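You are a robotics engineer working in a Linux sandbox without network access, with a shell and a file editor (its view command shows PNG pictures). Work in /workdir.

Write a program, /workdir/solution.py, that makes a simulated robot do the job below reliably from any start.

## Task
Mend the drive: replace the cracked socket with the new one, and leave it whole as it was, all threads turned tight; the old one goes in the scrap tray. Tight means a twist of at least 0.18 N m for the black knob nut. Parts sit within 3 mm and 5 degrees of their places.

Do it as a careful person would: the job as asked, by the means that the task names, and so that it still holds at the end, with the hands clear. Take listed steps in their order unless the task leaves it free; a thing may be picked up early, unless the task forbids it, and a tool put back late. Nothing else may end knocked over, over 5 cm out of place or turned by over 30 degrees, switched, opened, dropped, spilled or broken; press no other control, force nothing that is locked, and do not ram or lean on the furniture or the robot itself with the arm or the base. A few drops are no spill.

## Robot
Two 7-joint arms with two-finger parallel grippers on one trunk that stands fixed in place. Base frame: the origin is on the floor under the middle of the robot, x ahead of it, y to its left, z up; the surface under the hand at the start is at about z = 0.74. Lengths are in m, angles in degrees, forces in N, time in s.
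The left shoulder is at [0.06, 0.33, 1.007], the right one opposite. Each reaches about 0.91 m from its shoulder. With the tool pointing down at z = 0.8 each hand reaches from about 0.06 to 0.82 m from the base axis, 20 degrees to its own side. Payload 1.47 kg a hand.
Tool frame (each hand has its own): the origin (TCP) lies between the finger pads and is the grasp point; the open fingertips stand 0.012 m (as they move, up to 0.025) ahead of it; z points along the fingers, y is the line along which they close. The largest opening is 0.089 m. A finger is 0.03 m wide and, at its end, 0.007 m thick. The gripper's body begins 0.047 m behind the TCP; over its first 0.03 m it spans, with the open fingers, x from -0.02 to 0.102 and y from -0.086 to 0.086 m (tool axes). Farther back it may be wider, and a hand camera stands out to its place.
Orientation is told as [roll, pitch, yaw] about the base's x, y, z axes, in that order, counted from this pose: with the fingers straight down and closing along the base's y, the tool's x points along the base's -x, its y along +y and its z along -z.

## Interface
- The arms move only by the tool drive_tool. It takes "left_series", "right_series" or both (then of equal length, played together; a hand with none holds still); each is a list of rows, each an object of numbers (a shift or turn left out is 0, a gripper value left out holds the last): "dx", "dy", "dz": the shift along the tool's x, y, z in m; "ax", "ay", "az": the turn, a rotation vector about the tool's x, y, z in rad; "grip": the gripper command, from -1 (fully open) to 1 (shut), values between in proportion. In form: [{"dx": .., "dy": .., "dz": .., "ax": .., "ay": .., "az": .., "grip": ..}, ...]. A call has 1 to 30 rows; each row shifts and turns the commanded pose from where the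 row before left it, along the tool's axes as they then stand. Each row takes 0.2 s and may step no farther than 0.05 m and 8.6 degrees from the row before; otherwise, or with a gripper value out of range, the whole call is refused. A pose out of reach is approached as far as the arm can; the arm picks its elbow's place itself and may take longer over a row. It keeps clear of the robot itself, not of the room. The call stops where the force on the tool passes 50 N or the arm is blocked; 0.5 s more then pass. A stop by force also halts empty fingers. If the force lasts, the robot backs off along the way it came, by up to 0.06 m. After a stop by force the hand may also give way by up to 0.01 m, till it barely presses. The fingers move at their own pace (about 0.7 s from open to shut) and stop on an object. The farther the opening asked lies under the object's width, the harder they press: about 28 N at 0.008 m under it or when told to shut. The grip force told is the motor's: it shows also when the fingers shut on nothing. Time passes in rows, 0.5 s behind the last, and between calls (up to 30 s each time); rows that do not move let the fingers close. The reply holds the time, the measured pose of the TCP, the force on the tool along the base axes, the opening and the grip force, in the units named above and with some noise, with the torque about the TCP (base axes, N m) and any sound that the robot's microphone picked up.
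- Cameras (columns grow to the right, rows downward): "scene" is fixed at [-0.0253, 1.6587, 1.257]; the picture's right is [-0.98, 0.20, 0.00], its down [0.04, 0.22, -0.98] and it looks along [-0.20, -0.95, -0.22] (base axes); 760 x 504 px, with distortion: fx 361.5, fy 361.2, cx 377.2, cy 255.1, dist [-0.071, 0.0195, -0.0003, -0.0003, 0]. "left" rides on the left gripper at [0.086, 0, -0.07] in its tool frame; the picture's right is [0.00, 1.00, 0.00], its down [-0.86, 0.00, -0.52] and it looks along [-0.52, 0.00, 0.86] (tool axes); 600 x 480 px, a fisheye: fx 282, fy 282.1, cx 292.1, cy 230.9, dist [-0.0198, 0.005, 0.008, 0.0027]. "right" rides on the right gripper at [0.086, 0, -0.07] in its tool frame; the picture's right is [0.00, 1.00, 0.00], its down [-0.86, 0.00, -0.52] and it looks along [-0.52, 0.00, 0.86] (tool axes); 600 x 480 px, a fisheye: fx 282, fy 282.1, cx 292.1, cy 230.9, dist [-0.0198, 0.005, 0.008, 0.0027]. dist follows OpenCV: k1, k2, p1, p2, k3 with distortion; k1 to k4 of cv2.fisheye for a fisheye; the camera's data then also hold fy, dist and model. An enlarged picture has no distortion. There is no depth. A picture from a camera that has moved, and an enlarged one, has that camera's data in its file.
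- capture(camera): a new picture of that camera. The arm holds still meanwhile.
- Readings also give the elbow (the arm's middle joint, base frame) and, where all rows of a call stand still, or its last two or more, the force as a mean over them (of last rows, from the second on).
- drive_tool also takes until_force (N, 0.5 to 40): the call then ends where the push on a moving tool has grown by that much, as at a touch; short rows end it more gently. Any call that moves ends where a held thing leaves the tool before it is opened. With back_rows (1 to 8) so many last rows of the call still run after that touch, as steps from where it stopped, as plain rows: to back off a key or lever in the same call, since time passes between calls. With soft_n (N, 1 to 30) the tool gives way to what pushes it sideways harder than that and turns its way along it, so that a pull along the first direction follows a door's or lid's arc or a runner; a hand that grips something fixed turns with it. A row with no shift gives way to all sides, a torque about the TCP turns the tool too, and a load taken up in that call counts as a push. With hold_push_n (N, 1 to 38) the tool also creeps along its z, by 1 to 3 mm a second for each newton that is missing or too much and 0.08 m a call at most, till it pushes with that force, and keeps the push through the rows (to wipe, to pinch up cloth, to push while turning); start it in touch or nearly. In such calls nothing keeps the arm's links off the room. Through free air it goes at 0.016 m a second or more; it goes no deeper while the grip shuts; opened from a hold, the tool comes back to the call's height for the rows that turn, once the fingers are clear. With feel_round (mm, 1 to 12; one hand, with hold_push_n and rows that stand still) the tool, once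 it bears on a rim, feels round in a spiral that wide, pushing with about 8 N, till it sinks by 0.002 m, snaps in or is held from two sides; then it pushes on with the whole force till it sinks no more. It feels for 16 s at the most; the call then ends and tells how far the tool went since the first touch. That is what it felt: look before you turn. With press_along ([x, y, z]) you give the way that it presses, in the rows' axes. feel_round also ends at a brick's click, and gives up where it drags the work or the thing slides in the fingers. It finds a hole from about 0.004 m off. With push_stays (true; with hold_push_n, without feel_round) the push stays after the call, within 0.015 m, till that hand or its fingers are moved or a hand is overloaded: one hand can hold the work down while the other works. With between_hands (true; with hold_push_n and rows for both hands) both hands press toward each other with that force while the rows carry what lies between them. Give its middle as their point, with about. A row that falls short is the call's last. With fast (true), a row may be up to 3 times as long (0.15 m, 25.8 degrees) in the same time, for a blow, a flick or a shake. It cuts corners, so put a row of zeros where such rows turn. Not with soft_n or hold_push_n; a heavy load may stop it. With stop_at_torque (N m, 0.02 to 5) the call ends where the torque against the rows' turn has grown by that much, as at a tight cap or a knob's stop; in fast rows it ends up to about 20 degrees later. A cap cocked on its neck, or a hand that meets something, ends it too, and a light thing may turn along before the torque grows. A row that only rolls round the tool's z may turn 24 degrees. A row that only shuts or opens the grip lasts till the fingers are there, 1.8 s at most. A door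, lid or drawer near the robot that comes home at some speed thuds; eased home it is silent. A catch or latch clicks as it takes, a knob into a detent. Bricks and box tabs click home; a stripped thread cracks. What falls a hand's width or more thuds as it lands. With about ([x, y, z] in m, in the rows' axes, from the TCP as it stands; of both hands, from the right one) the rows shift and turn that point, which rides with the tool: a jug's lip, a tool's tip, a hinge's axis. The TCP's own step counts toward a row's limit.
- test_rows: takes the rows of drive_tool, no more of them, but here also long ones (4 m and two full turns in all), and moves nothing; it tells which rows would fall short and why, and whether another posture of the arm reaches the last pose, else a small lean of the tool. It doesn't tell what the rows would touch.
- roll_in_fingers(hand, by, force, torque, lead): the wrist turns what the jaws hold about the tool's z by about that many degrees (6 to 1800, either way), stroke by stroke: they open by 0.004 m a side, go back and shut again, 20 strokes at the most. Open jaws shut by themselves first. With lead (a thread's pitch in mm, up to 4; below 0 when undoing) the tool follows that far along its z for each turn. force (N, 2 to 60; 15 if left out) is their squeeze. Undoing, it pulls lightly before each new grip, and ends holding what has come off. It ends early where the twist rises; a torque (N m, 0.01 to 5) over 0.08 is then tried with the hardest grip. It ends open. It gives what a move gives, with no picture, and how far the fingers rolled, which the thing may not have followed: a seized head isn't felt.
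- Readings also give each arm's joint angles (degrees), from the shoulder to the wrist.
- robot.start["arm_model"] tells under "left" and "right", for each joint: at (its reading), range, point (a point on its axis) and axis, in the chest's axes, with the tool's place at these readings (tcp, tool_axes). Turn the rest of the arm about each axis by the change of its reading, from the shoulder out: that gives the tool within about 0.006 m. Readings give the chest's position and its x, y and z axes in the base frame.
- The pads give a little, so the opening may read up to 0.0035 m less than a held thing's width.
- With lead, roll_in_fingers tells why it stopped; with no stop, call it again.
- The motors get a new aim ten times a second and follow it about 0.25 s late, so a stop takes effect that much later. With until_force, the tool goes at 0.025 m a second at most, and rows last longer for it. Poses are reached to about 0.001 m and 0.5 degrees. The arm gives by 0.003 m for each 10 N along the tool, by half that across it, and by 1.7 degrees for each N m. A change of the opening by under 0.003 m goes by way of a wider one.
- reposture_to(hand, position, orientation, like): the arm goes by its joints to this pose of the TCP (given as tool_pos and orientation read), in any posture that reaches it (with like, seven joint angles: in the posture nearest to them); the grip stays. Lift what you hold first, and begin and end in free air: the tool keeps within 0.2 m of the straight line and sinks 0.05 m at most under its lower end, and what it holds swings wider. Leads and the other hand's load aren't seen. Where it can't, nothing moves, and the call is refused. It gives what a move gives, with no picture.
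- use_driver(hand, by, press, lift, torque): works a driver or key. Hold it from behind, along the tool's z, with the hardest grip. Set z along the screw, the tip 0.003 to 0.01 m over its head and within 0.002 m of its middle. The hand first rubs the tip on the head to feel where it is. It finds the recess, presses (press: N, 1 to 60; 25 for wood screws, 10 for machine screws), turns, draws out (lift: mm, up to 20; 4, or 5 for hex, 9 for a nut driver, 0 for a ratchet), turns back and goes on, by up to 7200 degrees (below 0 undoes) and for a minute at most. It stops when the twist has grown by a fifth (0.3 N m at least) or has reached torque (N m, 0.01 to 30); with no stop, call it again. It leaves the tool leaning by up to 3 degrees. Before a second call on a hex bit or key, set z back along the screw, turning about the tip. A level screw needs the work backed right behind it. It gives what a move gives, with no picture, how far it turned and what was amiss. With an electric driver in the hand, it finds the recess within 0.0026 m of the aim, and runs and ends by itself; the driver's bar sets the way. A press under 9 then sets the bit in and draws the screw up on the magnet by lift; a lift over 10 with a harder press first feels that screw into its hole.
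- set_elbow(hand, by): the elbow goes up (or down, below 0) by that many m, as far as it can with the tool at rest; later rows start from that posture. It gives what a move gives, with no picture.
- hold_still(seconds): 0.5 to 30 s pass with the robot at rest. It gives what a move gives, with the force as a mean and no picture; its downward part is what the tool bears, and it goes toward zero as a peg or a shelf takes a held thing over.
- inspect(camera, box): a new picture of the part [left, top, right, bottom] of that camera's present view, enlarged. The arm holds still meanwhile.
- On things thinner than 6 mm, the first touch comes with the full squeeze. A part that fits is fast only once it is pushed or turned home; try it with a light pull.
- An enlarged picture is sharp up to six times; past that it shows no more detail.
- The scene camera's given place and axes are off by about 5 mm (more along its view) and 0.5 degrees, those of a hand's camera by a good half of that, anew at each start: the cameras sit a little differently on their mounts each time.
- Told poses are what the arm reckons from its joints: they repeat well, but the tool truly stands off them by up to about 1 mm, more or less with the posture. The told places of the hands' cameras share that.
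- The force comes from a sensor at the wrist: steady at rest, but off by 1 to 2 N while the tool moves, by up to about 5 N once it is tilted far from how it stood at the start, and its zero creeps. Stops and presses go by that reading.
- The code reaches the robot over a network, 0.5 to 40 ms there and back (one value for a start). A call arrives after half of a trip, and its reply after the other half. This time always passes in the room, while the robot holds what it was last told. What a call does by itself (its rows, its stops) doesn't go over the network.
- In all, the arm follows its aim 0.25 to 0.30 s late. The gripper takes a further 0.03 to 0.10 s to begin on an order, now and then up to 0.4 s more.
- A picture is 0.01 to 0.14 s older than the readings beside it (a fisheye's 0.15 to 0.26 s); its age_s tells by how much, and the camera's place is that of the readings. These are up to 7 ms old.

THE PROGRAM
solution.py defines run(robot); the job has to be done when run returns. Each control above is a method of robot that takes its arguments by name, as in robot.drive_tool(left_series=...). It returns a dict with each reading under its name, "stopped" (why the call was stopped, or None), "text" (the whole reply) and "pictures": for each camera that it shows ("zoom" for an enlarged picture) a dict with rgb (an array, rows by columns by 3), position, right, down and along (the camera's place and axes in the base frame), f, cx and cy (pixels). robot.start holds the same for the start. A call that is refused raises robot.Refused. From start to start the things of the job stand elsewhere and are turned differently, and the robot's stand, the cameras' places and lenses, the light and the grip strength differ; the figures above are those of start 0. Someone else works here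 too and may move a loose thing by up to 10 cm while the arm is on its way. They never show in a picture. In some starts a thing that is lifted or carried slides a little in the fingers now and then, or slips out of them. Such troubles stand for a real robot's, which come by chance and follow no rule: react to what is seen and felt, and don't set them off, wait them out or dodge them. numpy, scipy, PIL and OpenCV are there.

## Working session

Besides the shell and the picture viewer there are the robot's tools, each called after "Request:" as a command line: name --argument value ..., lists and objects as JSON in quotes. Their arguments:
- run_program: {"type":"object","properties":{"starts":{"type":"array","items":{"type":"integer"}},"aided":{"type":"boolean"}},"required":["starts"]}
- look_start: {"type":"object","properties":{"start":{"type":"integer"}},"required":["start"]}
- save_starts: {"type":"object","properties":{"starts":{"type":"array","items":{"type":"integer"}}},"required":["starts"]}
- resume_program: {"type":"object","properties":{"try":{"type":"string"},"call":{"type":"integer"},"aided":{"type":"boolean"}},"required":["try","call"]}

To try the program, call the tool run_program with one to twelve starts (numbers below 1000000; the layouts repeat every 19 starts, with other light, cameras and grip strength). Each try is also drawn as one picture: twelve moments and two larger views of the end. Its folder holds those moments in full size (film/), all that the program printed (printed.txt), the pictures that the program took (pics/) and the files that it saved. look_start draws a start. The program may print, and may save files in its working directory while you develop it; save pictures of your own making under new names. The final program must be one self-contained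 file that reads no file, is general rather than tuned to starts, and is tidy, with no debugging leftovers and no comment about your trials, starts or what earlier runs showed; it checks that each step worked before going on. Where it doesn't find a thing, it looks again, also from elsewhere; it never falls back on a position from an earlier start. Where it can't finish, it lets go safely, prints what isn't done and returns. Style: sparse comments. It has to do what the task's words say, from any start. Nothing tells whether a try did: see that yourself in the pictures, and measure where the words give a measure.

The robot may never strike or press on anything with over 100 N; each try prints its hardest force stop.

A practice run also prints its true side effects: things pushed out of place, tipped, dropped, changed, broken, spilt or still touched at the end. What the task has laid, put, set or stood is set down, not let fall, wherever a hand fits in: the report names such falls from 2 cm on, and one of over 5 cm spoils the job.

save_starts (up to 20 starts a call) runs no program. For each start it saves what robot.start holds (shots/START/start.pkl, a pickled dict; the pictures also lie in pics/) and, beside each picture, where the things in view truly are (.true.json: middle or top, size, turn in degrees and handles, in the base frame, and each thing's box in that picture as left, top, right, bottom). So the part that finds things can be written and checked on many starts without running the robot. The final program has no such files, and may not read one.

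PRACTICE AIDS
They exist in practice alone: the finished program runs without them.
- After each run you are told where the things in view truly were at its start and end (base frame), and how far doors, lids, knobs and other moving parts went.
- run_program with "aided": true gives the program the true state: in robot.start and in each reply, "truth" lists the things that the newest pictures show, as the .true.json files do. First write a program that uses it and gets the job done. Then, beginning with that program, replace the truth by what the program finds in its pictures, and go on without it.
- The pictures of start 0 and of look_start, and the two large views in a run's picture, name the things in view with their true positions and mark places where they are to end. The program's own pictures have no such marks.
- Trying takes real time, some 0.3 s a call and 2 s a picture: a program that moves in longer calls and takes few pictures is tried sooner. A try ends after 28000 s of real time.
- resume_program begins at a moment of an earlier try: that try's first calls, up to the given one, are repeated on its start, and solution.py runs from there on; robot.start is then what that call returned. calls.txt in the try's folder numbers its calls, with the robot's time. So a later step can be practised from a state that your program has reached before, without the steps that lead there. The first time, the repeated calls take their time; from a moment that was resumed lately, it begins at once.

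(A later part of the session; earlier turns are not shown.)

```bash
cd /workdir && head -c 29000 src/g_job.py
```

```text
# ---------------------------------------------------------------- parts and the bench

# A way to hold a part, in its frame: where the fingertips go, the hand's yaw, the part's width, the opening.
Grip = namedtuple("Grip", "x tip yaw width opening")
Hold = namedtuple("Hold", "tool width opening lean cost")
LEANS = (0, 7, -7, 14, -14, 22, -22, 30, -30)
LOOK_HEIGHT = 0.07
ON_BENCH = spread((4, 4, 1), (0.3, 0.3, 5))
ON_DRIVE = spread(2, (1, 1, 3))
IN_HAND = spread((2, 0.7, 2), (0.7, 2, 1.5))


class Part(Body):
    """A part of the drive. Its seat is given in the frame's axes; the last `guided` millimetres lead into it."""

    def __init__(self, name, shape, seat, guided, grips, tint="dull", fold=1, threaded=False):
        super().__init__(shape, np.eye(4), tint, fold)
        self.name, self.seat, self.guided, self.threaded = name, pose(np.array(seat) * MM), guided * MM, threaded
        self.grips, self.seated, self.offset = grips, True, np.eye(4)

    def holds(self):
        for (rank, grip), flip, lean in product(enumerate(self.grips), range(0, 360, 45 if self.threaded else 180), LEANS):
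            R = turn("z", grip.yaw + flip) @ turn("y", lean) @ DOWN
            tip = np.array([grip.x, 0, grip.tip + 0.2 * abs(lean)]) * MM
            cost = 60 * rank + 8 * abs(lean) + (40 if flip and not self.threaded else 0)
            yield Hold(pose(tip - R[:, 2] * tip_reach(grip.width * MM), R), grip.width * MM, grip.opening * MM, lean, cost)


def drive_parts():
    """The parts in the order in which they come off, and last the new socket."""
    socket_grips = [Grip(0, 7.6, 270, 67, 77), Grip(18.5, 6, 180, 21.6, 42)]
    nuts = [Part(f"knob nut {n}", nut_shape(), (x, 0, 123.7), 6.5, [Grip(0, 9.5, 22.5, 29, 38)], "dark", 8, threaded=True)
            for n, x in ((1, -105), (2, 105))]
    return nuts + [
        Part("guard", guard_shape(), (0, 0, 117.9), 12, [Grip(0, 10, 180, 36.6, 54)], fold=2),
        Part("spring pack", spring_shape(), (27.5, -48.05, 117.6), 12, [Grip(0, 2.2, 180, 11.5, 28)], fold=2),
        Part("motor", motor_shape(), (-42.2, 0, 12.4), 15, [Grip(0, 87, 180, 52.5, 70)]),
        Part("keeper", keeper_shape(), (47.85, 0, 96.8), 16, [Grip(0, 6, 270, 22, 40)], "blue", 2),
        Part("cracked socket", socket_shape(), (29.3, 0, 76.4), 6, socket_grips),
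        Part("new socket", socket_shape(), (29.3, 0, 76.4), 6, socket_grips, "orange")]


class BenchMap:
    """Where the bench is bare, and how tall the unknown things on it may be."""
    CELL = 0.005
    XS, YS = np.arange(0.1, 1.05, CELL), np.arange(-0.8, 0.9, CELL)

    def __init__(self, views, known):
        layers = np.array([layer([view], "other", self.XS, self.YS, BENCH, known) for view in views])
        covered = np.nansum(layers, axis=0) / np.where(np.isnan(layers).all(0), np.nan, np.isfinite(layers).sum(0))
        _, patches, sizes, _ = cv2.connectedComponentsWithStats((covered < 0.4).astype(np.uint8))
        self.bare = np.isin(patches, 1 + np.flatnonzero(sizes[1:, cv2.CC_STAT_AREA] > 0.2 * sizes[1:, cv2.CC_STAT_AREA].max()))
        unknown = ~self.bare & ~np.isnan(covered) & (np.cumsum(self.bare, axis=0) > 0)
        self.heights = np.clip(2.5 * (self.inside(unknown) - 0.012), 0, 0.27)

    def inside(self, mask):
        return cv2.distanceTransform(mask.astype(np.uint8), cv2.DIST_L2, 5) * self.CELL

    def cells(self, points):
        index = np.round((points[..., :2] - [self.XS[0], self.YS[0]]) / self.CELL).astype(int)
        return np.clip(index[..., 0], 0, len(self.XS) - 1), np.clip(index[..., 1], 0, len(self.YS) - 1)

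    def headroom(self, points):
        heights = self.heights[self.cells(points)]
        return (points[:, 2] - BENCH - heights).min(where=heights > 0, initial=1)

    def room(self, margins):
        """For each cell, the distance to the nearest thing, with an extra margin round each of these bodies."""
        room = self.inside(self.bare)
        for body, margin in margins:
            outside = np.ones(room.shape, np.uint8)
            cv2.fillConvexPoly(outside, cv2.convexHull(np.c_[self.cells(apply(body.T, body.shape.corners))[::-1]]), 0)
            room = np.minimum(room, self.inside(outside) - margin)
        return room


def stroke_of(hold):
    return 90 if hold.lean else 180


def winding(hold, degrees, step=22.5):
    """Rows that turn a held nut about its own axis, anticlockwise from above."""
    count = int(np.ceil(abs(degrees) / min(step, 8.4 if hold.lean else 22.5)))
    return [row(inv(hold.tool) @ flat(0, 0, 0, degrees / count) @ hold.tool)] * count


def rising(hold, height):
    return [row(inv(hold.tool) @ raised(hold.tool, height))]


# ---------------------------------------------------------------- the job

class Job:
    def __init__(self, robot):
        self.robot, readings = robot, dict(robot.start)
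        self.arms = [Arm(robot, side, readings) for side in ("left", "right")]
        self.parts = drive_parts()
        *self.covers, self.old, self.new = self.parts
        self.new.seated = False
        self.frame = frame_shape()
        self.drive = Body(self.frame, flat(0, 0, BENCH))
        self.tray = Body(tray_shape(), np.eye(4), "red", 2)
        self.loose = []
        self.rebuild()

    def steps(self):
        yield "find the drive, the new socket and the scrap tray", self.survey
        for part in self.covers:
            yield f"take off the {part.name}", lambda part=part: self.carry(part, None, self.park)
        yield "put the cracked socket in the scrap tray", lambda: self.carry(self.old, self.tray_places, self.scrap)
        for part in [self.new] + self.covers[::-1]:
            yield f"fit the {part.name}", lambda part=part: self.carry(part, self.seat_places, self.install)

    # What is where

    def rebuild(self):
        """Make the drive's shape that of the frame with the parts now seated on it."""
        self.drive.shape = joined([(self.frame, np.eye(4))] + [(part.shape, part.seat @ part.offset)
                                                               for part in self.parts if part.seated])

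    def bodies(self, but=None):
        return [body for body in [self.drive] + self.loose if body is not but]

    def held(self):
        return [arm.load for arm in self.arms if arm.load]

    def survey(self):
        views = [arm.first_view() for arm in self.arms]
        self.hunt(self.drive, (0.6, 0.0), 0.4, views, least=0.3)
        self.main = min(self.arms, key=lambda arm: np.linalg.norm(arm.shoulder - self.drive.T[:3, 3]))
        views += self.call_up(self.main)
        for body in (self.tray, self.new):
            self.hunt(body, (0.55, 0.0), 0.5, views, least=0.25)
            self.loose.append(body)
        self.bench = BenchMap(views, self.bodies())

    def call_up(self, arm):
        """Clear the way for an arm. The first time, find out how its camera sits, by views all round the drive."""
        for other in self.arms:
            if other is not arm:
                other.rest()
        if arm.calibrated:
            return []
        views, middle = [], self.drive.T[:3, 3]
        for roll, lean in ((-140, 0), (-50, -18), (40, 8), (135, -15)):
            R = arm.upright(middle, roll)[:3, :3] @ turn("y", lean)
            aim = apply(pose(rotation=R), (0.05, 0, -0.17)) + middle + UP * 0.08
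            arm.travel(arm.within_reach(pose((*aim[:2], TRAVEL_HEIGHT + 0.02), R)))
            views.append(arm.look())
        for _ in range(2):
            self.drive.T = flat(*self.drive.T[:2, 3], BENCH, yaw_of(self.drive.T))
            fit(views, {self.drive: spread((8, 8, 0.1), (0.05, 0.05, 3))}, self.loose, (8, 5, 3, 2, 1), calibrate=True)
            if self.drive.match > 0.5:
                arm.calibrated = True
                return views
            arm.mount[:] = 0
            self.hunt(self.drive, middle[:2], 0.15, views[-1:], least=0.3)
        raise Trouble("the drive does not look as it should")

    def hunt(self, body, centre, radius, views, least=0.5):
        """Find a body on the bench, in the given views or else in new ones from all round."""
        others = self.held() if body is self.drive else self.bodies(body) + self.held()
        if views and find(views, body, others, centre, radius, least=least):
            return
        for (dx, dy), roll in (((0, 0), 100), ((0, -0.5), -100), ((0, 0.5), 100), ((0.4, -0.3), 0), ((-0.4, 0), -140)):
            spot = np.array([centre[0] + dx * radius, centre[1] + dy * radius, TRAVEL_HEIGHT + 0.04])
            arm = next((arm for arm in self.arms if arm.load), min(self.arms, key=lambda arm: np.linalg.norm(arm.shoulder - spot)))
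            for other in self.arms:
                if other is not arm:
                    other.rest()
            arm.travel(arm.within_reach(arm.upright(spot, roll)))
            if find([arm.look()], body, others, centre, radius + 0.1, least=least):
                return
        raise Trouble("it is nowhere to be seen")

    def measure(self, arm, doubts, points, reaches=(5, 3, 1.5, 1)):
        view = arm.look(points)
        fit([view], doubts, self.bodies() + self.held(), reaches)
        return view

    def measure_loose(self, arm, body, least=0.5):
        """Look closely at a body on the bench, and search for it if it is not where it was."""
        before = body.T
        self.measure(arm, {body: ON_BENCH}, apply(body.T, body.shape.corners))
        if body.match < least or apart(before, body.T)[0] > 0.008:
            body.T = before
            self.hunt(body, before[:2, 3], 0.14, [arm.look()], 0.7 * least)
            twins = [body.T @ flat(0, 0, 0, 360 * k / body.fold) for k in range(body.fold)]
            body.T = min(twins, key=lambda T: apart(before, T)[1])
            return False
        return True

    def measure_seated(self, arm, part):
        """Look closely at a part on the drive, which for now is not counted into the drive's shape."""
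        before = self.drive.T
        part.T = before @ part.seat @ part.offset
        view = arm.look(apply(part.T, part.shape.corners * 1.4 - 0.4 * part.shape.middle))
        if part.threaded:
            sweep([view], part, self.bodies(), twists((0, 2, 1), (1, 2, 1), (5, 22, 3)), 0.5)
        fit([view], {self.drive: ON_BENCH, part: ON_DRIVE}, self.loose, (4, 2.5, 1.5, 1))
        if self.drive.match < 0.45:
            self.drive.T = before
            self.hunt(self.drive, before[:2, 3], 0.14, [arm.look()], 0.4)
            return False
        if part.match < 0.4:
            raise Trouble(f"the {part.name} is not on its seat")
        part.offset = inv(self.drive.T @ part.seat) @ part.T
        return True

    def measure_held(self, arm, part, beyond=(), doubts=None):
        """Find how the part sits in the fingers, in one picture with whatever else is to be measured."""
        self.check_grip(arm)
        before = part.T
        points = np.vstack([apply(arm.pose @ part.T, part.shape.corners), *beyond])
        view = self.measure(arm, {part: IN_HAND, **(doubts or {})}, points, (3, 2, 1.2, 1))
        if part.match < 0.6 or apart(before, part.T)[0] > 0.002:
            first = part.match, part.T
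            part.T = before
            sweep([view], part, self.bodies(), twists((0, 12, 1.5), (2, 12, 1.5), (4, 24, 3)), 0.8)
            fit([view], {part: IN_HAND}, self.bodies(), (2, 1.2, 1))
            part.match, part.T = max(first, (part.match, part.T), key=lambda result: result[0])
        if part.match < 0.4:
            part.T = before
            raise Trouble(f"the {part.name} does not sit in the fingers as it should")

    def check_grip(self, arm):
        if abs(arm.width - arm.hold.width) > 0.006:
            raise Trouble(f"the {arm.load.name} is not in the fingers")

    # Planning

    def clear(self, tool, opening, part, on_drive):
        hand = hand_shape(round(opening / MM), True)
        if self.bench.headroom(apply(tool, hand.skin)) < 0.0005:
            return False
        return all(gap(body.shape, body.T, hand, tool) > (-0.001 if on_drive and body is self.drive else 0.003)
                   for body in self.bodies(part))

    def stations(self, part, T, hold, on_drive, way):
        """The tool's poses for working on the part at T; on a stud they span a whole stroke."""
        turns = np.linspace(0, way * stroke_of(hold), 3) if part.threaded and on_drive else [0]
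        return [T @ flat(0, 0, 0, angle) @ hold.tool for angle in turns]

    def strain(self, arm, tools):
        if not all(arm.reaches(tool) for tool in tools):
            return np.inf
        return max(abs(arm.roll(tool)) + 3000 * max(0, 0.03 - arm.slack(tool)) for tool in tools) / 2

    def best_place(self, arm, part, hold, places, on_drive):
        stations = [self.stations(part, T, hold, on_drive, -1) for T in places]
        strains = [self.strain(arm, tools) for tools in stations]
        for k in np.argsort(strains, kind="stable")[:12]:
            if strains[k] < np.inf and all(self.clear(tool, hold.opening, part, on_drive) for tool in stations[k]):
                return places[k]
        return None

    def plan(self, part, places=None):
        """An arm and a hold that can take the part from where it is and, if places are given, put it at one."""
        to_seat = places == self.seat_places
        options = []
        for arm, hold in product([self.main] if part.seated or to_seat else self.arms, part.holds()):
            tools = self.stations(part, self.standing(part), hold, part.seated, 1)
            options.append((hold.cost + self.strain(arm, tools) + 100 * (arm is not self.main), arm, hold, tools))
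        for cost, arm, hold, tools in sorted(options, key=lambda option: option[0]):
            if cost < np.inf and (not places or self.best_place(arm, part, hold, places(part), to_seat) is not None):
                if all(self.clear(tool, hold.opening, part, part.seated) for tool in tools):
                    return arm, hold
        return None, None

    def standing(self, part):
        """The part's pose, taken to be upright on its seat or on the bench."""
        if part.seated:
            return levelled(self.drive.T @ part.seat @ part.offset)
        return flat(*part.T[:2, 3], self.drive.T[2, 3], yaw_of(part.T))

    def seat_places(self, part):
        seat = levelled(self.drive.T @ part.seat)
        return [seat @ flat(0, 0, 0, yaw) for yaw in (range(0, 360, 15) if part.threaded else [0])]

    def tray_places(self, part):
        floor = flat(*self.tray.T[:2, 3], self.drive.T[2, 3] + 0.004, yaw_of(self.tray.T))
        return [floor @ flat(x, y, 0, yaw) for yaw in (0, 180, 90, 270, 30, 210, 150, 330)
                for x, y in ((0, 0), (0, 0.015), (0, -0.015), (0.02, 0), (-0.02, 0))]

    def parking_place(self, arm, part, arms):
        """A bare place on the bench, near by and well in reach of these arms."""
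        tall = part.shape.corners[:, 2].max() > 0.06
        room = self.bench.room([(body, (0.11 if tall else 0.03) if body in (self.new, self.tray) else 0.0)
                                for body in self.bodies(part)])
        here = arm.pose @ part.T
        spots = np.stack(np.meshgrid(self.bench.XS[::3], self.bench.YS[::3]), -1).reshape(-1, 2)
        spots = spots[np.all([np.abs(np.linalg.norm(spots - a.shoulder[:2], axis=1) - 0.47) < 0.2 for a in arms], axis=0)]
        options = []
        for swing in (0, 30, -30, 60, -60, 90, -90, 135, -135, 180):
            yaw = yaw_of(here) + swing
            outline = part.shape.skin[::5] @ turn("z", yaw)[:2].T
            free = room[self.bench.cells(spots[:, None] + outline)].min(1)
            costs = np.linalg.norm(spots - here[:2, 3], axis=1) - 8 * np.minimum(free, 0.055) + abs(swing) / 1500
            options += [(cost, *spot, yaw) for cost, spot in zip(costs[free > 0.015], spots[free > 0.015])]
        for _, x, y, yaw in sorted(options)[:3000]:
            place = flat(x, y, self.drive.T[2, 3], yaw)
            tool = place @ inv(part.T)
            if arm.reaches(tool) and abs(arm.roll(tool)) < 135 and self.clear(tool, arm.hold.opening + 0.012, part, False):
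                return place
        raise Trouble(f"there is no room on the bench for the {part.name}")

    # Handling

    def carry(self, part, places, deliver):
        """Take a part and deliver it, by way of the bench if no one hold serves both ends. Tries several times."""
        for attempt in range(8):
            arm = self.main
            try:
                arm, hold = self.plan(part, places)
                direct = arm is not None
                if not direct:
                    arm, hold = self.plan(part)
                if arm is None:
                    raise Trouble(f"no hand can get at the {part.name}")
                self.call_up(arm)
                if self.pick(arm, part, hold):
                    if direct:
                        return deliver(arm, part)
                    self.park(arm, part, self.arms if places == self.tray_places or arm is not self.main else None)
            except (Trouble, self.robot.Refused) as trouble:
                print(f"{part.name}: {trouble}")
                self.let_go()
        raise Trouble(f"the {part.name} could not be moved")

    def pick(self, arm, part, hold):
        """Take hold of a part and lift it. Tells False if it has been moved and needs a new plan."""
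        arm.travel(arm.within_reach(raised(self.standing(part) @ hold.tool, LOOK_HEIGHT)))
        arm.grip(hold.opening + 0.01)
        seated, part.seated = part.seated, False
        try:
            if seated:
                self.rebuild()
            if not (self.measure_seated(arm, part) if seated else self.measure_loose(arm, part)):
                return False
            target = (levelled(part.T) if seated else self.standing(part)) @ hold.tool
            arm.grip(hold.opening)
            if not arm.feel(arm.within_reach(raised(target, 0.035)), target):
                raise Trouble(f"the fingers met something on the way to the {part.name}")
            before = part.T
            self.measure(arm, {part: ON_DRIVE if seated else ON_BENCH}, apply(part.T, part.shape.corners), (3, 1.5, 1))
            if part.match < 0.4 or apart(before, part.T)[0] > 0.004:
                raise Trouble(f"the {part.name} is not between the fingers")
            target = shifted(target, (part.T[:3, 3] - before[:3, 3]) * [1, 1, 0])
            arm.settle(target)
            arm.grip(0)
            if abs(arm.width - hold.width) > 0.005:
                raise Trouble(f"the fingers missed the {part.name}")
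            in_hand = inv(arm.pose) @ part.T
            if seated and part.threaded:
                self.unscrew(arm, hold)
                in_hand = inv(hold.tool)
            elif not arm.feel(raised(arm.pose, part.guided + 0.01), force=15):
                raise Trouble(f"the {part.name} does not come loose")
            seated = False
        finally:
            if seated:
                part.seated = True
                self.rebuild()
        self.loose = [body for body in self.loose if body is not part]
        arm.load, arm.hold, part.held, part.T = part, hold, True, in_hand
        self.check_grip(arm)
        return True

    def unscrew(self, arm, hold):
        stroke, pull = stroke_of(hold), 0.004
        unloaded = arm.read("wrist_force")[2]
        for count in range(9 * 360 // stroke):
            arm.drive([grip_row(0)] + winding(hold, stroke) + rising(hold, pull) + [STILL] * 3)
            if unloaded - arm.read("mean force")[2] < 2.5:
                if not arm.feel(raised(arm.pose, 0.012), force=4, pace=0.003):
                    raise Trouble("the nut still hangs on its thread")
                return
            arm.drive(rising(hold, stroke / 360 * MM - pull) + [grip_row(hold.opening)] + winding(hold, -stroke) + [STILL])
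            unloaded = arm.read("wrist_force")[2]
        raise Trouble("the nut does not come off")

    def release(self, arm):
        part, tool = arm.load, arm.pose
        arm.grip(arm.hold.opening)
        arm.load, part.held, part.T = None, False, tool @ part.T
        arm.move(arm.within_reach(raised(tool, 0.025)), arm.within_reach(raised(tool, LOOK_HEIGHT)), pace=0.015)

    def set_down(self, arm, part, place):
        target = place @ inv(part.T)
        if not arm.feel(raised(target, 0.005)):
            raise Trouble(f"something is in the way of the {part.name}")
        if arm.feel(raised(target, -0.006), force=3, pace=0.002):
            raise Trouble(f"the {part.name} found nothing to stand on")
        self.release(arm)
        self.loose.append(part)

    def park(self, arm, part, arms=None):
        place = self.parking_place(arm, part, arms or [arm])
        arm.travel(arm.within_reach(raised(place @ inv(part.T), 0.035)))
        self.measure_held(arm, part)
        self.set_down(arm, part, place)
        self.measure_loose(arm, part)

    def scrap(self, arm, part):
        for _ in range(3):
            place = self.best_place(arm, part, arm.hold, self.tray_places(part), False)
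            if place is None:
                raise Trouble("the scrap tray is out of reach")
            arm.travel(arm.within_reach(raised(place @ inv(part.T), LOOK_HEIGHT)))
            self.measure_held(arm, part)
            before = self.tray.T
            if self.measure_loose(arm, self.tray, 0.4):
                self.set_down(arm, part, shifted(place, (self.tray.T[:3, 3] - before[:3, 3]) * [1, 1, 0]))
                self.measure(arm, {part: ON_DRIVE}, apply(self.tray.T, self.tray.shape.corners))
                return
        raise Trouble("the scrap tray does not stay put")

    def install(self, arm, part):
        hold = arm.hold
        place = self.best_place(arm, part, hold, self.seat_places(part), True)
        if place is None:
            raise Trouble(f"the {part.name}'s seat is out of reach")
        seat = inv(levelled(self.drive.T)) @ place

        def aim(height):
            return raised(levelled(self.drive.T) @ seat, height) @ inv(part.T)

        def sight():
            before = self.drive.T
            self.measure_held(arm, part, [apply(before @ seat, part.shape.corners * 1.3 - 0.3 * part.shape.middle)], {self.drive: ON_BENCH})
            if self.drive.match < 0.45:
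                self.drive.T = before
                self.hunt(self.drive, before[:2, 3], 0.14, [arm.look()], 0.4)
                raise Trouble("the drive has been moved")

        arm.travel(arm.within_reach(aim(LOOK_HEIGHT)))
        sight()
        for _ in range(4):
            if not arm.feel(arm.within_reach(aim(0.045)), aim(part.guided + 0.004)):
                raise Trouble(f"something is in the way of the {part.name}")
            sight()
            arm.settle(aim(part.guided + 0.003))
            if self.thread(arm, part, aim) if part.threaded else self.push_home(arm, aim(0)):
                break
            arm.feel(raised(arm.pose, aim(part.guided + 0.004)[2, 3] - arm.pose[2, 3]), force=15)
        else:
            raise Trouble(f"the {part.name} does not go in")
        self.release(arm)
        part.offset = np.eye(4)
        try:
            self.measure_seated(arm, part)
        finally:
            part.seated = True
            self.rebuild()
        shift, angle = apart(np.eye(4), part.offset)
        if shift > 0.002 or (tilt_of(part.offset) if part.threaded else angle) > 3:
            raise Trouble(f"the {part.name} sits {shift / MM:.1f} mm and {angle:.0f} degrees off")

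    def push_home(self, arm, home):
        arm.feel(raised(home, -0.004), force=8, pace=0.002)
        if arm.pose[2, 3] - home[2, 3] > 0.003:
            return False
        arm.feel(raised(arm.pose, -0.008), force=12, pace=0.001)
        return arm.pose[2, 3] - home[2, 3] < 0.0012

    def thread(self, arm, nut, aim):
        hold = arm.hold._replace(tool=inv(nut.T))
        stroke = stroke_of(hold)
        unloaded = arm.read("wrist_force")[2]
        arm.feel(aim(nut.guided - 0.004), force=3, pace=0.001)
        for _ in range(3):
            arm.drive(rising(hold, -0.001) + winding(hold, -stroke, 12) + [STILL] * 2, stop_at_torque=0.1)
            arm.drive(rising(hold, 0.005) + [STILL] * 3)
            if unloaded - arm.read("mean force")[2] > 2.5:
                break
            arm.drive(winding(hold, stroke) + rising(hold, -0.004))
        else:
            return False
        arm.drive(rising(hold, -0.004))
        for _ in range(9 * 360 // stroke):
            arm.drive([grip_row(hold.opening)] + winding(hold, stroke) + rising(hold, -stroke / 360 * MM) + [STILL])
            idle = arm.read("moment")[2]
            if not arm.drive([grip_row(0)] + winding(hold, -stroke, 12) + [STILL], stop_at_torque=0.1):
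                break
        arm.drive([grip_row(hold.opening)] + winding(hold, 60) + [STILL, grip_row(0)])
        for _ in range(20):
            arm.drive(winding(hold, -3))
            if arm.read("moment")[2] - idle > 0.3:
                break
        return True

    def let_go(self):
        """After a mishap: put down what is still held, and raise the hands."""
        for arm in self.arms:
            part = arm.load
            if part and abs(arm.width - arm.hold.width) < 0.006:
                arm.feel(raised(arm.pose, 0.02), force=15)
                place = self.parking_place(arm, part, [arm])
                arm.travel(arm.within_reach(raised(place @ inv(part.T), 0.035)))
                self.set_down(arm, part, place)
            elif part:
                arm.load, part.held, part.T = None, False, flat(*arm.pose[:2, 3], BENCH, yaw_of(arm.pose @ part.T))
                self.loose.append(part)
            if arm.pose[2, 3] < TRAVEL_HEIGHT - 0.02:
                arm.grip(arm.width + 0.01)
                arm.move(*arm.way_up(arm.pose, TRAVEL_HEIGHT), pace=0.02)


def run(robot):
    job = Job(robot)
    steps = list(job.steps())
    for done, (name, step) in enumerate(steps):
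        try:
            step()
        except (Trouble, robot.Refused) as trouble:
            print(f"Stopped: {trouble}. Not done: " + "; ".join(name for name, _ in steps[done:]) + ".")
            break
    else:
        print("The drive is mended.")
    for arm in job.arms:
        arm.rest()
```

```bash
cd /workdir && cat dev/hook.py dev/vis.py dev/build.sh dev/dg.py dev/lg.sh dev/t7.py dev/x_nut.py; ls; ls runs 2>/dev/null | tail -30; nproc
```

```text
# ---- dev hooks
import pickle,traceback,sys
np.set_printoptions(precision=2,suppress=True,linewidth=220)
LOG=open('log.txt','w');T0=time.time();CALLS=[0];NV=[0]
def log(*a): sys.modules['builtins'].print(*a,file=LOG,flush=True)
_print=print
def print(*a): _print(*a);log('PRINT',*a)
def pstr(T): return '%s y%.1f t%.1f'%(T[:3,3]*1000,yaw_of(T),tilt_of(T))
def hstr(T): return '%s r%s'%(T[:3,3]*1000,Rotation.from_matrix(T[:3,:3]@DOWN).as_euler('xyz',degrees=True).round(1))
TRUTH=[None]
def tstr(name):
    key={'dull':'frame','red':'scrap'}.get(name,name).split()[0]
    T=TRUTH[0] or [];T=T if isinstance(T,list) else T.get('things',[])
    return ' '.join('{%s y%s t%s z%s}'%(t['centre'],t.get('yaw'),t.get('tilt'),t.get('foot_top_z')) for t in T if key in t['name'] and 'centre' in t)
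SEEN={};ACTIVE=['none']
def watch():
    T=TRUTH[0] or [];T=T if isinstance(T,list) else T.get('things',[])
    for t in T:
        if 'centre' in t and 'nut' not in t['name']:
            n=t['name'];v=np.r_[np.array(t['centre'])*1e3,t.get('yaw',0),t.get('tilt',0)]
            if n in SEEN and np.abs(v-SEEN[n])[:3].max()>4 and ACTIVE[0].split()[0] not in n: log('TRUE MOVED',n,SEEN[n],v)
            SEEN[n]=v
class Spy:
    def __init__(s,r): s.r=r;s.start=r.start;s.Refused=r.Refused
    def __getattr__(s,n):
        def f(**k):
            CALLS[0]+=1
            try: o=getattr(s.r,n)(**k)
            except s.Refused as e: log('REFUSED',n,e,k);raise
            if 'truth' in o: TRUTH[0]=o['truth'];watch()
            if n in('capture','inspect'): return o
            sd=k.get('hand') or ('left' if 'left_series' in k else 'right');g=lambda x:np.array(o.get(sd+'_'+x,[]))
            ex=[l for l in o['text'].split('\n') if l and not l.startswith(('left_','right_','chest','t:','stopped','left joints','right joints'))]
            log('   c%d %s %s t%.0f n%d %s p%s o%s F%s M%s w%.1f q%s %s %s'%(CALLS[0],n[:5],sd[0],o['t'],len(k.get(sd+'_series',[])),{a:b for a,b in k.items() if not a.endswith('series') and n=='drive_tool'} or '',(g('tool_pos')*1e3).round(1),g('orientation'),g('mean force') if len(g('mean force')) else g('wrist_force'),g('moment'),g('grip_width')*1e3,g('joint angles').round().astype(int),(o['stopped'] or '').replace('the force on the tool changed by as much as was asked','TOUCH').replace('the torque grew by the amount asked','TWIST').split('; the commanded')[0],' '.join(ex)[:200]))
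            return o
        return f
def nm(b): return getattr(b,'name',b.tint)
_fit=fit;QUIET=[0]
def fit(views,doubts,others=(),*a,**k):
    b4=[b.T for b in doubts];_fit(views,doubts,others,*a,**k)
    if QUIET[0]: return
    log('  fit',[getattr(v,'n',0) for v in views],*['%s m%.2f %s d%s |'%(nm(b),b.match,hstr(b.T) if b.held else pstr(b.T),twist_between(T,b.T)*[1e3,1e3,1e3,57.3,57.3,57.3]) for b,T in zip(doubts,b4)],'mount %s'%(views[0].mount*[1e3,1e3,1e3,57.3,57.3,57.3]) if k.get('calibrate') else '')
    if TRUTH[0]: log('     true',*[tstr(nm(b)) for b in doubts])
    v=views[-1];bodies=list(doubts)+[b for b in others if b not in doubts]
    im=(255*(v.rgb/255)**0.7).astype('u1')
    for b,c in zip(doubts,[(255,0,0),(255,255,0),(0,255,255)]):
        for u in v.project(apply(b.world(v.tool),v.outline(b,bodies)[0])): cv2.circle(im,(int(u[0]*16),int(u[1]*16)),12,c,-1,cv2.LINE_AA,4)
    cv2.imwrite('v%03d.jpg'%getattr(v,'n',0),im[::-1,::-1,::-1])
_find=find
def find(views,body,*a,**k):
    QUIET[0]+=1;t=time.time()
    try: r=_find(views,body,*a,**k)
    finally: QUIET[0]-=1
    log('  find',[getattr(v,'n',0) for v in views],nm(body),r,'m%.2f'%body.match,pstr(body.T),'%.1fs'%(time.time()-t));return r
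_look=Arm.look
def look(self,*a,**k):
    v=_look(self,*a,**k);NV[0]+=1;v.n=NV[0]
    p=dict(v.picture);p['rgb']=cv2.imencode('.jpg',np.asarray(p['rgb'])[...,::-1],[1,97])[1].tobytes()
    pickle.dump(dict(p=p,tool=v.tool,width=self.width,mount=self.mount.copy()),open('v%03d.pk'%v.n,'wb'));return v
Arm.look=look
def traced(n):
    f=getattr(Job,n)
    def g(self,*a,**k):
        if n=='pick': ACTIVE[0]=a[1].name
        log('>',n,*[nm(x) if isinstance(x,Body) else x.side if isinstance(x,Arm) else 'lean %s'%x.lean if isinstance(x,Hold) else '' for x in a],'(real %.0f)'%(time.time()-T0))
        return f(self,*a,**k)
    setattr(Job,n,g)
for n in 'carry pick park scrap install let_go hunt unscrew thread push_home'.split():
    if hasattr(Job,n): traced(n)
_run=run
def run(robot):
    try: _run(Spy(robot))
    except Exception: log(traceback.format_exc());_print(traceback.format_exc()[-1500:])
    log('END real %.0f'%(time.time()-T0))
import pickle,glob,os,sys,time
for f in ['a_head','b_solid','c_parts','d_view','e_find']:
    if os.path.exists(f'/workdir/src/{f}.py'): exec(compile(open(f'/workdir/src/{f}.py').read(),f,'exec'))
np.set_printoptions(precision=2,suppress=True,linewidth=200)
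def tool_of(d,side): return pose(d[side+'_tool_pos'],Rotation.from_euler('xyz',d[side+'_orientation'],degrees=True).as_matrix()@DOWN)
def load(f,mount,side=None):
    d=pickle.load(open(f,'rb'));side=side or d['side']
    p=d['pictures'].get(side) or d['pictures']['zoom']
    v=View(p,tool_of(d,side),d[side+'_grip_width'],mount);v.d=d;v.name=f[-22:];return v
def overlay(v,bodies,z=1,grip=False):
    im=(255*(v.rgb/255)**0.7).astype('u1');im=cv2.resize(im,None,fx=z,fy=z,interpolation=cv2.INTER_CUBIC)
    cols=[(255,0,0),(255,255,0),(0,255,255),(255,0,255),(0,255,0),(255,128,0),(128,128,255),(255,255,255)]
    for i,b in enumerate(bodies):
        if not hasattr(b.shape,'points'): continue
        P,_=v.outline(b,bodies)
        for u in (v.project(apply(b.world(v.tool),P))+.5)*z-.5: cv2.circle(im,(int(u[0]*16),int(u[1]*16)),14,cols[i%8],-1,cv2.LINE_AA,4)
    if grip:
        for s in v.hand.solids:
            for a,b,*_ in s.edges():
                u=v.project(apply(v.tool,np.linspace(a,b,12)))*z
                if np.abs(u).max()<3000: cv2.polylines(im,[u.astype('i4')],False,(0,255,0))
    im=np.ascontiguousarray(im[::-1,::-1]);cv2.putText(im,getattr(v,'name',''),(3,14),0,.45,(255,255,0))
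    return im
def show(ims,cols=3,f='/tmp/m.png'):
    h=max(i.shape[0] for i in ims);w=max(i.shape[1] for i in ims);W=np.zeros((h*((len(ims)+cols-1)//cols),w*cols,3),'u1')
    for k,i in enumerate(ims): W[h*(k//cols):h*(k//cols)+i.shape[0],w*(k%cols):w*(k%cols)+i.shape[1]]=i
    cv2.imwrite(f,W[...,::-1])
def pstr(T): return '%s yaw %.2f tilt %.2f'%(T[:3,3]*1000,yaw_of(T),tilt_of(T))
def ortho(v,T,z,xr,yr,res=0.2):
    xs=np.arange(*xr,res);ys=np.arange(*yr,res)[::-1]
    X=np.stack([*np.meshgrid(xs,ys),np.full((len(ys),len(xs)),z)],-1)*MM
    u=v.project(apply(T,X)).astype('f4')
    im=cv2.remap((255*(v.rgb/255)**0.7).astype('u1'),u,None,cv2.INTER_LINEAR)
    for x in range(int(np.ceil(xr[0]/10))*10,int(xr[1]),10):
        i=int(round((x-xr[0])/res));im[::4,i]=(255,0,0);cv2.putText(im,str(x),(i+2,10),0,.35,(255,255,0))
    for y in range(int(np.ceil(yr[0]/10))*10,int(yr[1]),10):
        i=int(round((ys[0]-y)/res))
        if 0<=i<len(ys): im[i,::4]=(255,0,0);cv2.putText(im,str(y),(0,i-2),0,.35,(255,255,0))
    return im

import json
def shot(i):
    d=pickle.load(open(f'/workdir/shots/{i}/start.pkl','rb'));L={}
    for c in ('left','right','scene'):
        for f in glob.glob(f'/workdir/shots/{i}/pics/*_{c}.true.json'):
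            for t in (lambda j: j if isinstance(j,list) else j['things'])(json.load(open(f))):
                if 'centre' in t: L[t['name']]=flat(*t['centre'][:2],.74,t['yaw'])
    V=[View(d['pictures'][s],tool_of(d,s),d[s+'_grip_width'],np.zeros(6)) for s in ('left','right')]
    for v,s in zip(V,'LR'): v.name=f'{i}{s}';v.d=d
    if 'drive frame' in L: L['drive frame']=L['drive frame']@flat(0,.007,0)
    return V,L
SEATS=dict(socket=(29.3,0,76.4),keeper=(47.85,0,96.8),motor=(-42.2,0,12.4),spring=(27.5,-48.05,117.6),guard=(0,0,117.9))
def whole(): return joined([(frame_shape(),np.eye(4))]+[(globals()[n+'_shape'](),pose(np.array(c)*MM)) for n,c in SEATS.items()]+[(nut_shape(),flat(x,0,.1238)) for x in (.105,-.105)])
def pk(run,n,mount=None):
    d=pickle.load(open(f'/workdir/runs/{run}/v{n:03d}.pk','rb'));p=d['p'];p['rgb']=cv2.imdecode(np.frombuffer(p['rgb'],'u1'),1)[...,::-1]
    v=View(p,d['tool'],d['width'],d['mount'] if mount is None else mount);v.name=f'{run} {n}';return v
cd /workdir; cat src/[a-z]_*.py > /tmp/clean.py; if [ "$1" = clean ]; then cp /tmp/clean.py solution.py; else cat /tmp/clean.py dev/hook.py $1 > solution.py; fi; python3 -c "import ast;ast.parse(open('solution.py').read())"; wc -l solution.py
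# digest of runs: dg.py 014
import sys,glob,re
for d in sorted(glob.glob('/workdir/runs/%s*'%sys.argv[1]),key=lambda s:int(s.split('start')[-1].split('_')[0])):
    try: L=open(d+'/log.txt').read().split('\n')
    except OSError: continue
    print('==',d.split('/')[-1],L[-2]);ctx=''
    for i,l in enumerate(L):
        if l.startswith('> '): ctx=l[2:].split('(real')[0]
        if l.startswith(('PRINT','TRUE MOVED','REFUSED','NOTE','Traceback')) or 'left the tool' in l or 'thud' in l or 'crack' in l.split('heard')[-1] and 'heard' in l:
            l=re.sub(r' +',' ',re.sub(r' [oFMq]\[[^]]*\]','',l));print('  %d [%s] %s'%(i+1,re.sub(' +',' ',ctx).strip(),l[:int(sys.argv[2]) if sys.argv[2:] else 170]))
# usage: lg.sh run from to width (compact log)
sed -n "${2:-1},${3:-9999}p" /workdir/runs/$1/log.txt | sed -E "s/\[ +/[/g; s/ +/ /g; s/ \]/]/g; s/ q\[[^]]*\]//; s/([0-9]{3}\.[0-9])[0-9]/\1/g; s/'until_force': /uf/; s/'stop_at_torque': /st/; s/drive l //; s/stopped in row ([0-9]+) \([a-z]+ hand\):/row \1/; s/ z\[[^]]*\]//g; s/; the commanded.*//" | sed -E "${NOM:+s/ M\[[^]]*\]//}" | cut -c1-${4:-260}
exec(open('/workdir/dev/vis.py').read())
exec(open('/workdir/src/f_arm.py').read());exec(open('/workdir/src/g_job.py').read())
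class R:
    Refused=KeyError
ims=[]
for i in map(int,sys.argv[1:]):
    V,L=shot(i);R.start=V[0].d;J=Job(R);t=time.time()
    V=[a.first_view() for a in J.arms];J.drive.T=L['drive frame'];J.main=J.arms[0]
    J.new.T=L['new socket'];J.loose=[J.new];find(V,J.tray,[J.drive],(.55,0),.5,least=.25);J.loose.append(J.tray)
    J.bench=BenchMap(V,J.bodies());out=[]
    def fake(arm,T):
        J.arms[0].readings.update({arm.side+'_tool_pos':T[:3,3],arm.side+'_orientation':Rotation.from_matrix(T[:3,:3]@DOWN).as_euler('xyz',degrees=True)})
    def go(p,places):
        for k in range(3):
            arm,h=J.plan(p,places);direct=arm is not None
            if not direct: arm,h=J.plan(p)
            if arm is None: out.append(p.name+' FAIL');return
            T=J.standing(p)@h.tool;fake(arm,T);p.seated=False;J.rebuild();p.T=inv(h.tool);arm.hold=h;J.loose=[b for b in J.loose if b is not p]
            if direct and places: P=J.best_place(arm,p,h,places(p),places==J.seat_places)
            else: P=J.parking_place(arm,p,J.arms if not direct and (places==J.tray_places or arm is not J.main) else [arm])
            out.append('%s:%s l%d r%.0f>%.0f'%(p.name[:3],arm.side[0],h.lean,arm.roll(T),arm.roll(P@h.tool)));p.T=P
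            if direct and places==J.seat_places: p.seated=True;J.rebuild()
            else:
                J.loose.append(p)
                cv2.polylines(im,[cv2.convexHull(np.c_[J.bench.cells(apply(P,p.shape.corners))[::-1]]*2)],True,(255,0,0))
            if direct: return
        out.append('LOOP')
    im=cv2.resize(np.dstack([J.bench.heights*900,J.bench.bare*120,J.bench.bare*0]).astype('u1'),None,fx=2,fy=2,interpolation=0)
    for b in J.bodies(): cv2.polylines(im,[cv2.convexHull(np.c_[J.bench.cells(apply(b.T,b.shape.corners))[::-1]]*2)],True,(255,255,255))
    try:
        for p in J.covers: go(p,None)
        go(J.old,J.tray_places)
        for p in [J.new]+J.covers[::-1]: go(p,J.seat_places)
    except Trouble as e: out.append(str(e))
    print(i,*out,'%.0fs'%(time.time()-t),sep=' | ',flush=True);ims.append(np.ascontiguousarray(im[::-1,::-1]))
show(ims,3,'/tmp/m%s.png'%sys.argv[1])
def _unscrew(self, arm, hold):
    def yaw():
        self.robot.capture(camera='left');log('EXP',tstr('knob'),tstr('dull'))
    start=arm.pose;yaw()
    def back(a):
        arm.drive([grip_row(hold.opening)]+winding(hold,-a)+[STILL]);arm.settle(start)
    for name,o in [('plain',{}),('soft1',dict(soft_n=1)),('soft2',dict(soft_n=2)),('softst',dict(soft_n=1,stop_at_torque=.1))]:
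        log('EXP',name)
        try:
            arm.drive([grip_row(0)]+[STILL]*2);arm.drive(winding(hold,180)+[STILL]*3,**o);yaw();back(180)
        except self.robot.Refused as e: pass
        start=raised(start,.0005)
    log('EXP roll');arm.readings.update(self.robot.roll_in_fingers(hand='left',by=-360,lead=-1,force=15));log('EXP',arm.readings['text'][-300:].replace('\n',' '));yaw()
    arm.readings.update(self.robot.roll_in_fingers(hand='left',by=1800,lead=1,force=15,torque=.28));log('EXP',arm.readings['text'][-300:].replace('\n',' '));yaw()
    arm.grip(.04);arm.move(raised(start,.05))
    log('EXP drift')
    for k in range(4): arm.drive(winding(hold,180)+[STILL]);arm.drive(winding(hold,-180)+[STILL])
    log('EXP small')
    for k in range(6): arm.drive([{'dy':.0002}])
    for k in range(6): arm.drive([{'dy':-.0002}])
    raise SystemError
Job.unscrew=_unscrew
_dp=drive_parts
def drive_parts():
    P=_dp();return [P[1],P[0]]+P[2:]
dev
pics
runs
shots
solution.py
src
start0
002_start0
003_start0
004_start0
005_start0
006_start0
007_start0
008_start0
009_start0
010_start0
011_start0
012_start0
012_start2
013_start0
014_start1
014_start10
014_start11
014_start12
014_start2
014_start3
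014_start4
014_start5
014_start6
014_start7
014_start8
014_start9
015_start8
2
```

View /workdir/start0/pics/000_left.png

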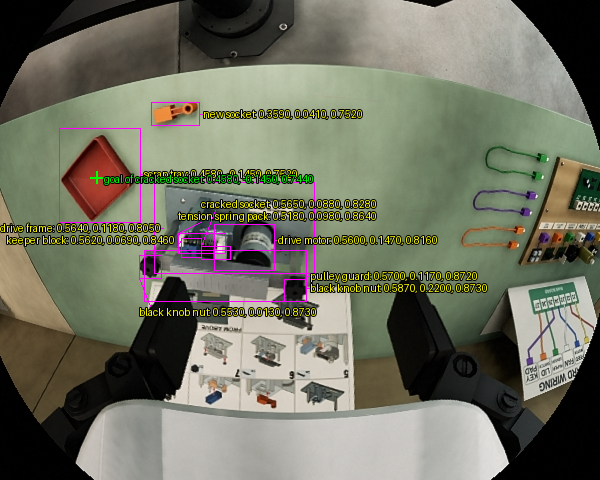

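```bash
cd /workdir && ls runs/014_start1 | head -20; ls runs/014_start1/film; python3 dev/dg.py 014 | head -90
```

```text
calls.txt
film
film.png
log.txt
pics
printed.txt
solution.py
v001.pk
v002.pk
v003.pk
v004.jpg
v004.pk
v005.jpg
v005.pk
v006.jpg
v006.pk
v007.jpg
v007.pk
v008.jpg
v008.pk
00_0s.png
01_26s.png
02_80s.png
03_106s.png
04_152s.png
05_195s.png
06_277s.png
07_348s.png
08_479s.png
09_592s.png
10_775s.png
11_843s.png
== 014_start1 END real 1321
  534 [thread left knob nut 1] PRINT The drive is mended.
== 014_start2 END real 948
  417 [install left knob nut 2] PRINT knob nut 2: the knob nut 2 does not sit in the fingers as it should
  437 [pick left knob nut 2 lean 0] PRINT knob nut 2: the knob nut 2 is not between the fingers
  509 [thread left knob nut 2]  c375 drive l t716 n1 p[618.6 56.6 912.3] w0.0 stopped in row 1 (left hand): the held thing left the tool 
  510 [thread left knob nut 2] PRINT knob nut 2: the left hand was stopped: stopped in row 1 (left hand): the held thing left the tool; the commanded pose is now the measured one
  514 [let_go] PRINT knob nut 2: no hand can get at the knob nut 2
  516 [let_go] PRINT knob nut 2: no hand can get at the knob nut 2
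  518 [let_go] PRINT knob nut 2: no hand can get at the knob nut 2
  520 [let_go] PRINT knob nut 2: no hand can get at the knob nut 2
  522 [let_go] PRINT Stopped: the knob nut 2 could not be moved. Not done: fit the knob nut 2; fit the knob nut 1.
== 014_start3 END real 512
  234 [park left cracked socket]  c181 drive l t371 n16 p[489.1 -51.3 847.3] w0.0 stopped in row 16 (left hand): the held thing left the tool heard: thud
  235 [park left cracked socket] PRINT cracked socket: the left hand was stopped: stopped in row 16 (left hand): the held thing left the tool; the commanded pose is now the measured one
  301 [hunt cracked socket] PRINT Stopped: the cracked socket could not be moved. Not done: put the cracked socket in the scrap tray; fit the new socket; fit the keeper; fit the motor; fit the sprin
== 014_start4 END real 549
  240 [scrap left cracked socket] TRUE MOVED scrap tray [572. -68. 752. 161. 0.] [574. -69. 822. 161. 0.]
  246 [pick left new socket lean 0] TRUE MOVED cracked socket [ 592. -76. 825. -109. 0.] [ 593. -76. 965. -109. 2.]
  247 [pick left new socket lean 0] TRUE MOVED scrap tray [574. -69. 822. 161. 0.] [575. -69. 961. 161. 2.]
  249 [pick left new socket lean 0] TRUE MOVED cracked socket [ 593. -76. 965. -109. 2.] [ 405. 8. 963. -171. 3.]
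  250 [pick left new socket lean 0] TRUE MOVED scrap tray [575. -69. 961. 161. 2.] [403. 27. 959. 99. 3.]
  252 [pick left new socket lean 0] TRUE MOVED cracked socket [ 405. 8. 963. -171. 3.] [ 403. 9. 820. -171. 3.]
  253 [pick left new socket lean 0] TRUE MOVED scrap tray [403. 27. 959. 99. 3.] [402. 27. 816. 99. 3.]
  255 [pick left new socket lean 0] TRUE MOVED cracked socket [ 403. 9. 820. -171. 3.] [380. 65. 765. 165. 15.]
  256 [pick left new socket lean 0] TRUE MOVED scrap tray [402. 27. 816. 99. 3.] [400. 34. 771. 101. 15.]
  308 [hunt new socket] PRINT new socket: no hand can get at the new socket
  310 [let_go] PRINT new socket: no hand can get at the new socket
  312 [let_go] PRINT new socket: no hand can get at the new socket
  314 [let_go] PRINT Stopped: the new socket could not be moved. Not done: fit the new socket; fit the keeper; fit the motor; fit the spring pack; fit the guard; fit the knob nut 2; fit
== 014_start5 END real 570
  299 [install left new socket]  c230 drive l t455 n20 p[566.8 -36.1 952.2] w0.0 stopped in row 19 (left hand): the held thing left the tool heard: thud
  300 [install left new socket] PRINT new socket: the left hand was stopped: stopped in row 19 (left hand): the held thing left the tool; the commanded pose is now the measured one
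  304 [let_go] PRINT new socket: no hand can get at the new socket
  306 [let_go] PRINT new socket: no hand can get at the new socket
  308 [let_go] PRINT new socket: no hand can get at the new socket
  310 [let_go] PRINT new socket: no hand can get at the new socket
  312 [let_go] PRINT new socket: no hand can get at the new socket
  314 [let_go] PRINT new socket: no hand can get at the new socket
  316 [let_go] PRINT new socket: no hand can get at the new socket
  318 [let_go] PRINT Stopped: the new socket could not be moved. Not done: fit the new socket; fit the keeper; fit the motor; fit the spring pack; fit the guard; fit the knob nut 2; fit
== 014_start6 END real 1975
  481 [push_home left] PRINT guard: the guard does not go in
  540 [push_home left] PRINT guard: the guard does not go in
  597 [push_home left] PRINT guard: the guard does not go in
  808 [thread left knob nut 1] PRINT The drive is mended.
== 014_start7 END real 1227
  286 [push_home left] PRINT new socket: the new socket does not go in
  463 [push_home left] PRINT guard: the guard does not go in
  522 [push_home left] PRINT guard: the guard does not go in
  580 [push_home left] PRINT guard: the guard does not go in
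  637 [push_home left] PRINT guard: the guard does not go in
  642 [let_go] PRINT Stopped: something is in the way of the guard. Not done: fit the guard; fit the knob nut 2; fit the knob nut 1.
== 014_start8 END real 2116
  408 [push_home left] PRINT guard: the guard does not go in
  517 [thread left knob nut 2] PRINT knob nut 2: the knob nut 2 is not on its seat
  681 [thread left knob nut 1] PRINT knob nut 1: the knob nut 1 is not on its seat
  772 [thread left knob nut 1] PRINT The drive is mended.
== 014_start9 END real 1307
  62 [park left knob nut 1] PRINT knob nut 1: something is in the way of the knob nut 1
  76 [pick left knob nut 1 lean 0] PRINT knob nut 1: the knob nut 1 is not between the fingers
  573 [thread left knob nut 1] PRINT The drive is mended.
== 014_start10 END real 345
  134 [park left guard]  c107 drive l t265 n14 p[593.1 505.1 807.4] w0.0 stopped in row 14 (left hand): the held thing left the tool heard: thud
  135 [park left guard] PRINT guard: the left hand was stopped: stopped in row 14 (left hand): the held thing left the tool; the commanded pose is now the measured one
  158 [park left guard] PRINT guard: the guard does not sit in the fingers as it should
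  160 [let_go]  c122 drive l t284 n6 {'until_force': 15} p[594.4 505.2 808.3] w0.0 stopped in row 1 (left hand): the held thing left the tool 
  161 [let_go] PRINT Stopped: the left hand was stopped: stopped in row 1 (left hand): the held thing left the tool; the commanded pose is now the measured one. Not done: take off the g
== 014_start11 END real 1135
  95 [unscrew left lean 22]  c78 drive l t202 n16 p[698.9 -10.1 913.2] w0.0 stopped in row 16 (left hand): the held thing left the tool 
  96 [unscrew left lean 22] PRINT knob nut 2: the left hand was stopped: stopped in row 16 (left hand): the held thing left the tool; the commanded pose is now the measured one
  135 [unscrew left lean 14] PRINT knob nut 2: the nut still hangs on its thread
  510 [thread left knob nut 2]  c387 drive l t815 n13 {'stop_at_torque': 0.1} p[703.9 -1.6 911.4] w0.0 stopped in row 13 (left hand): the held thing left the tool 
  511 [thread left knob nut 2] PRINT knob nut 2: the left hand was stopped: stopped in row 13 (left hand): the held thing left the tool; the commanded pose is now the measured one
  515 [let_go] PRINT knob nut 2: no hand can get at the knob nut 2
  517 [let_go] PRINT knob nut 2: no hand can get at the knob nut 2
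  519 [let_go] PRINT knob nut 2: no hand can get at the knob nut 2
  521 [let_go] PRINT knob nut 2: no hand can get at the knob nut 2
  523 [let_go] PRINT knob nut 2: no hand can get at the knob nut 2
  525 [let_go] PRINT knob nut 2: no hand can get at the knob nut 2
  527 [let_go] PRINT knob nut 2: no hand can get at the knob nut 2
  529 [let_go] PRINT Stopped: the knob nut 2 could not be moved. Not done: fit the knob nut 2; fit the knob nut 1.
== 014_start12 END real 381
  184 [park left motor] PRINT motor: the motor does not sit in the fingers as it should
  189 [let_go] PRINT Stopped: something is in the way of the motor. Not done: take off the motor; take off the keeper; put the cracked socket in the scrap tray; fit the new socket; fit 
```

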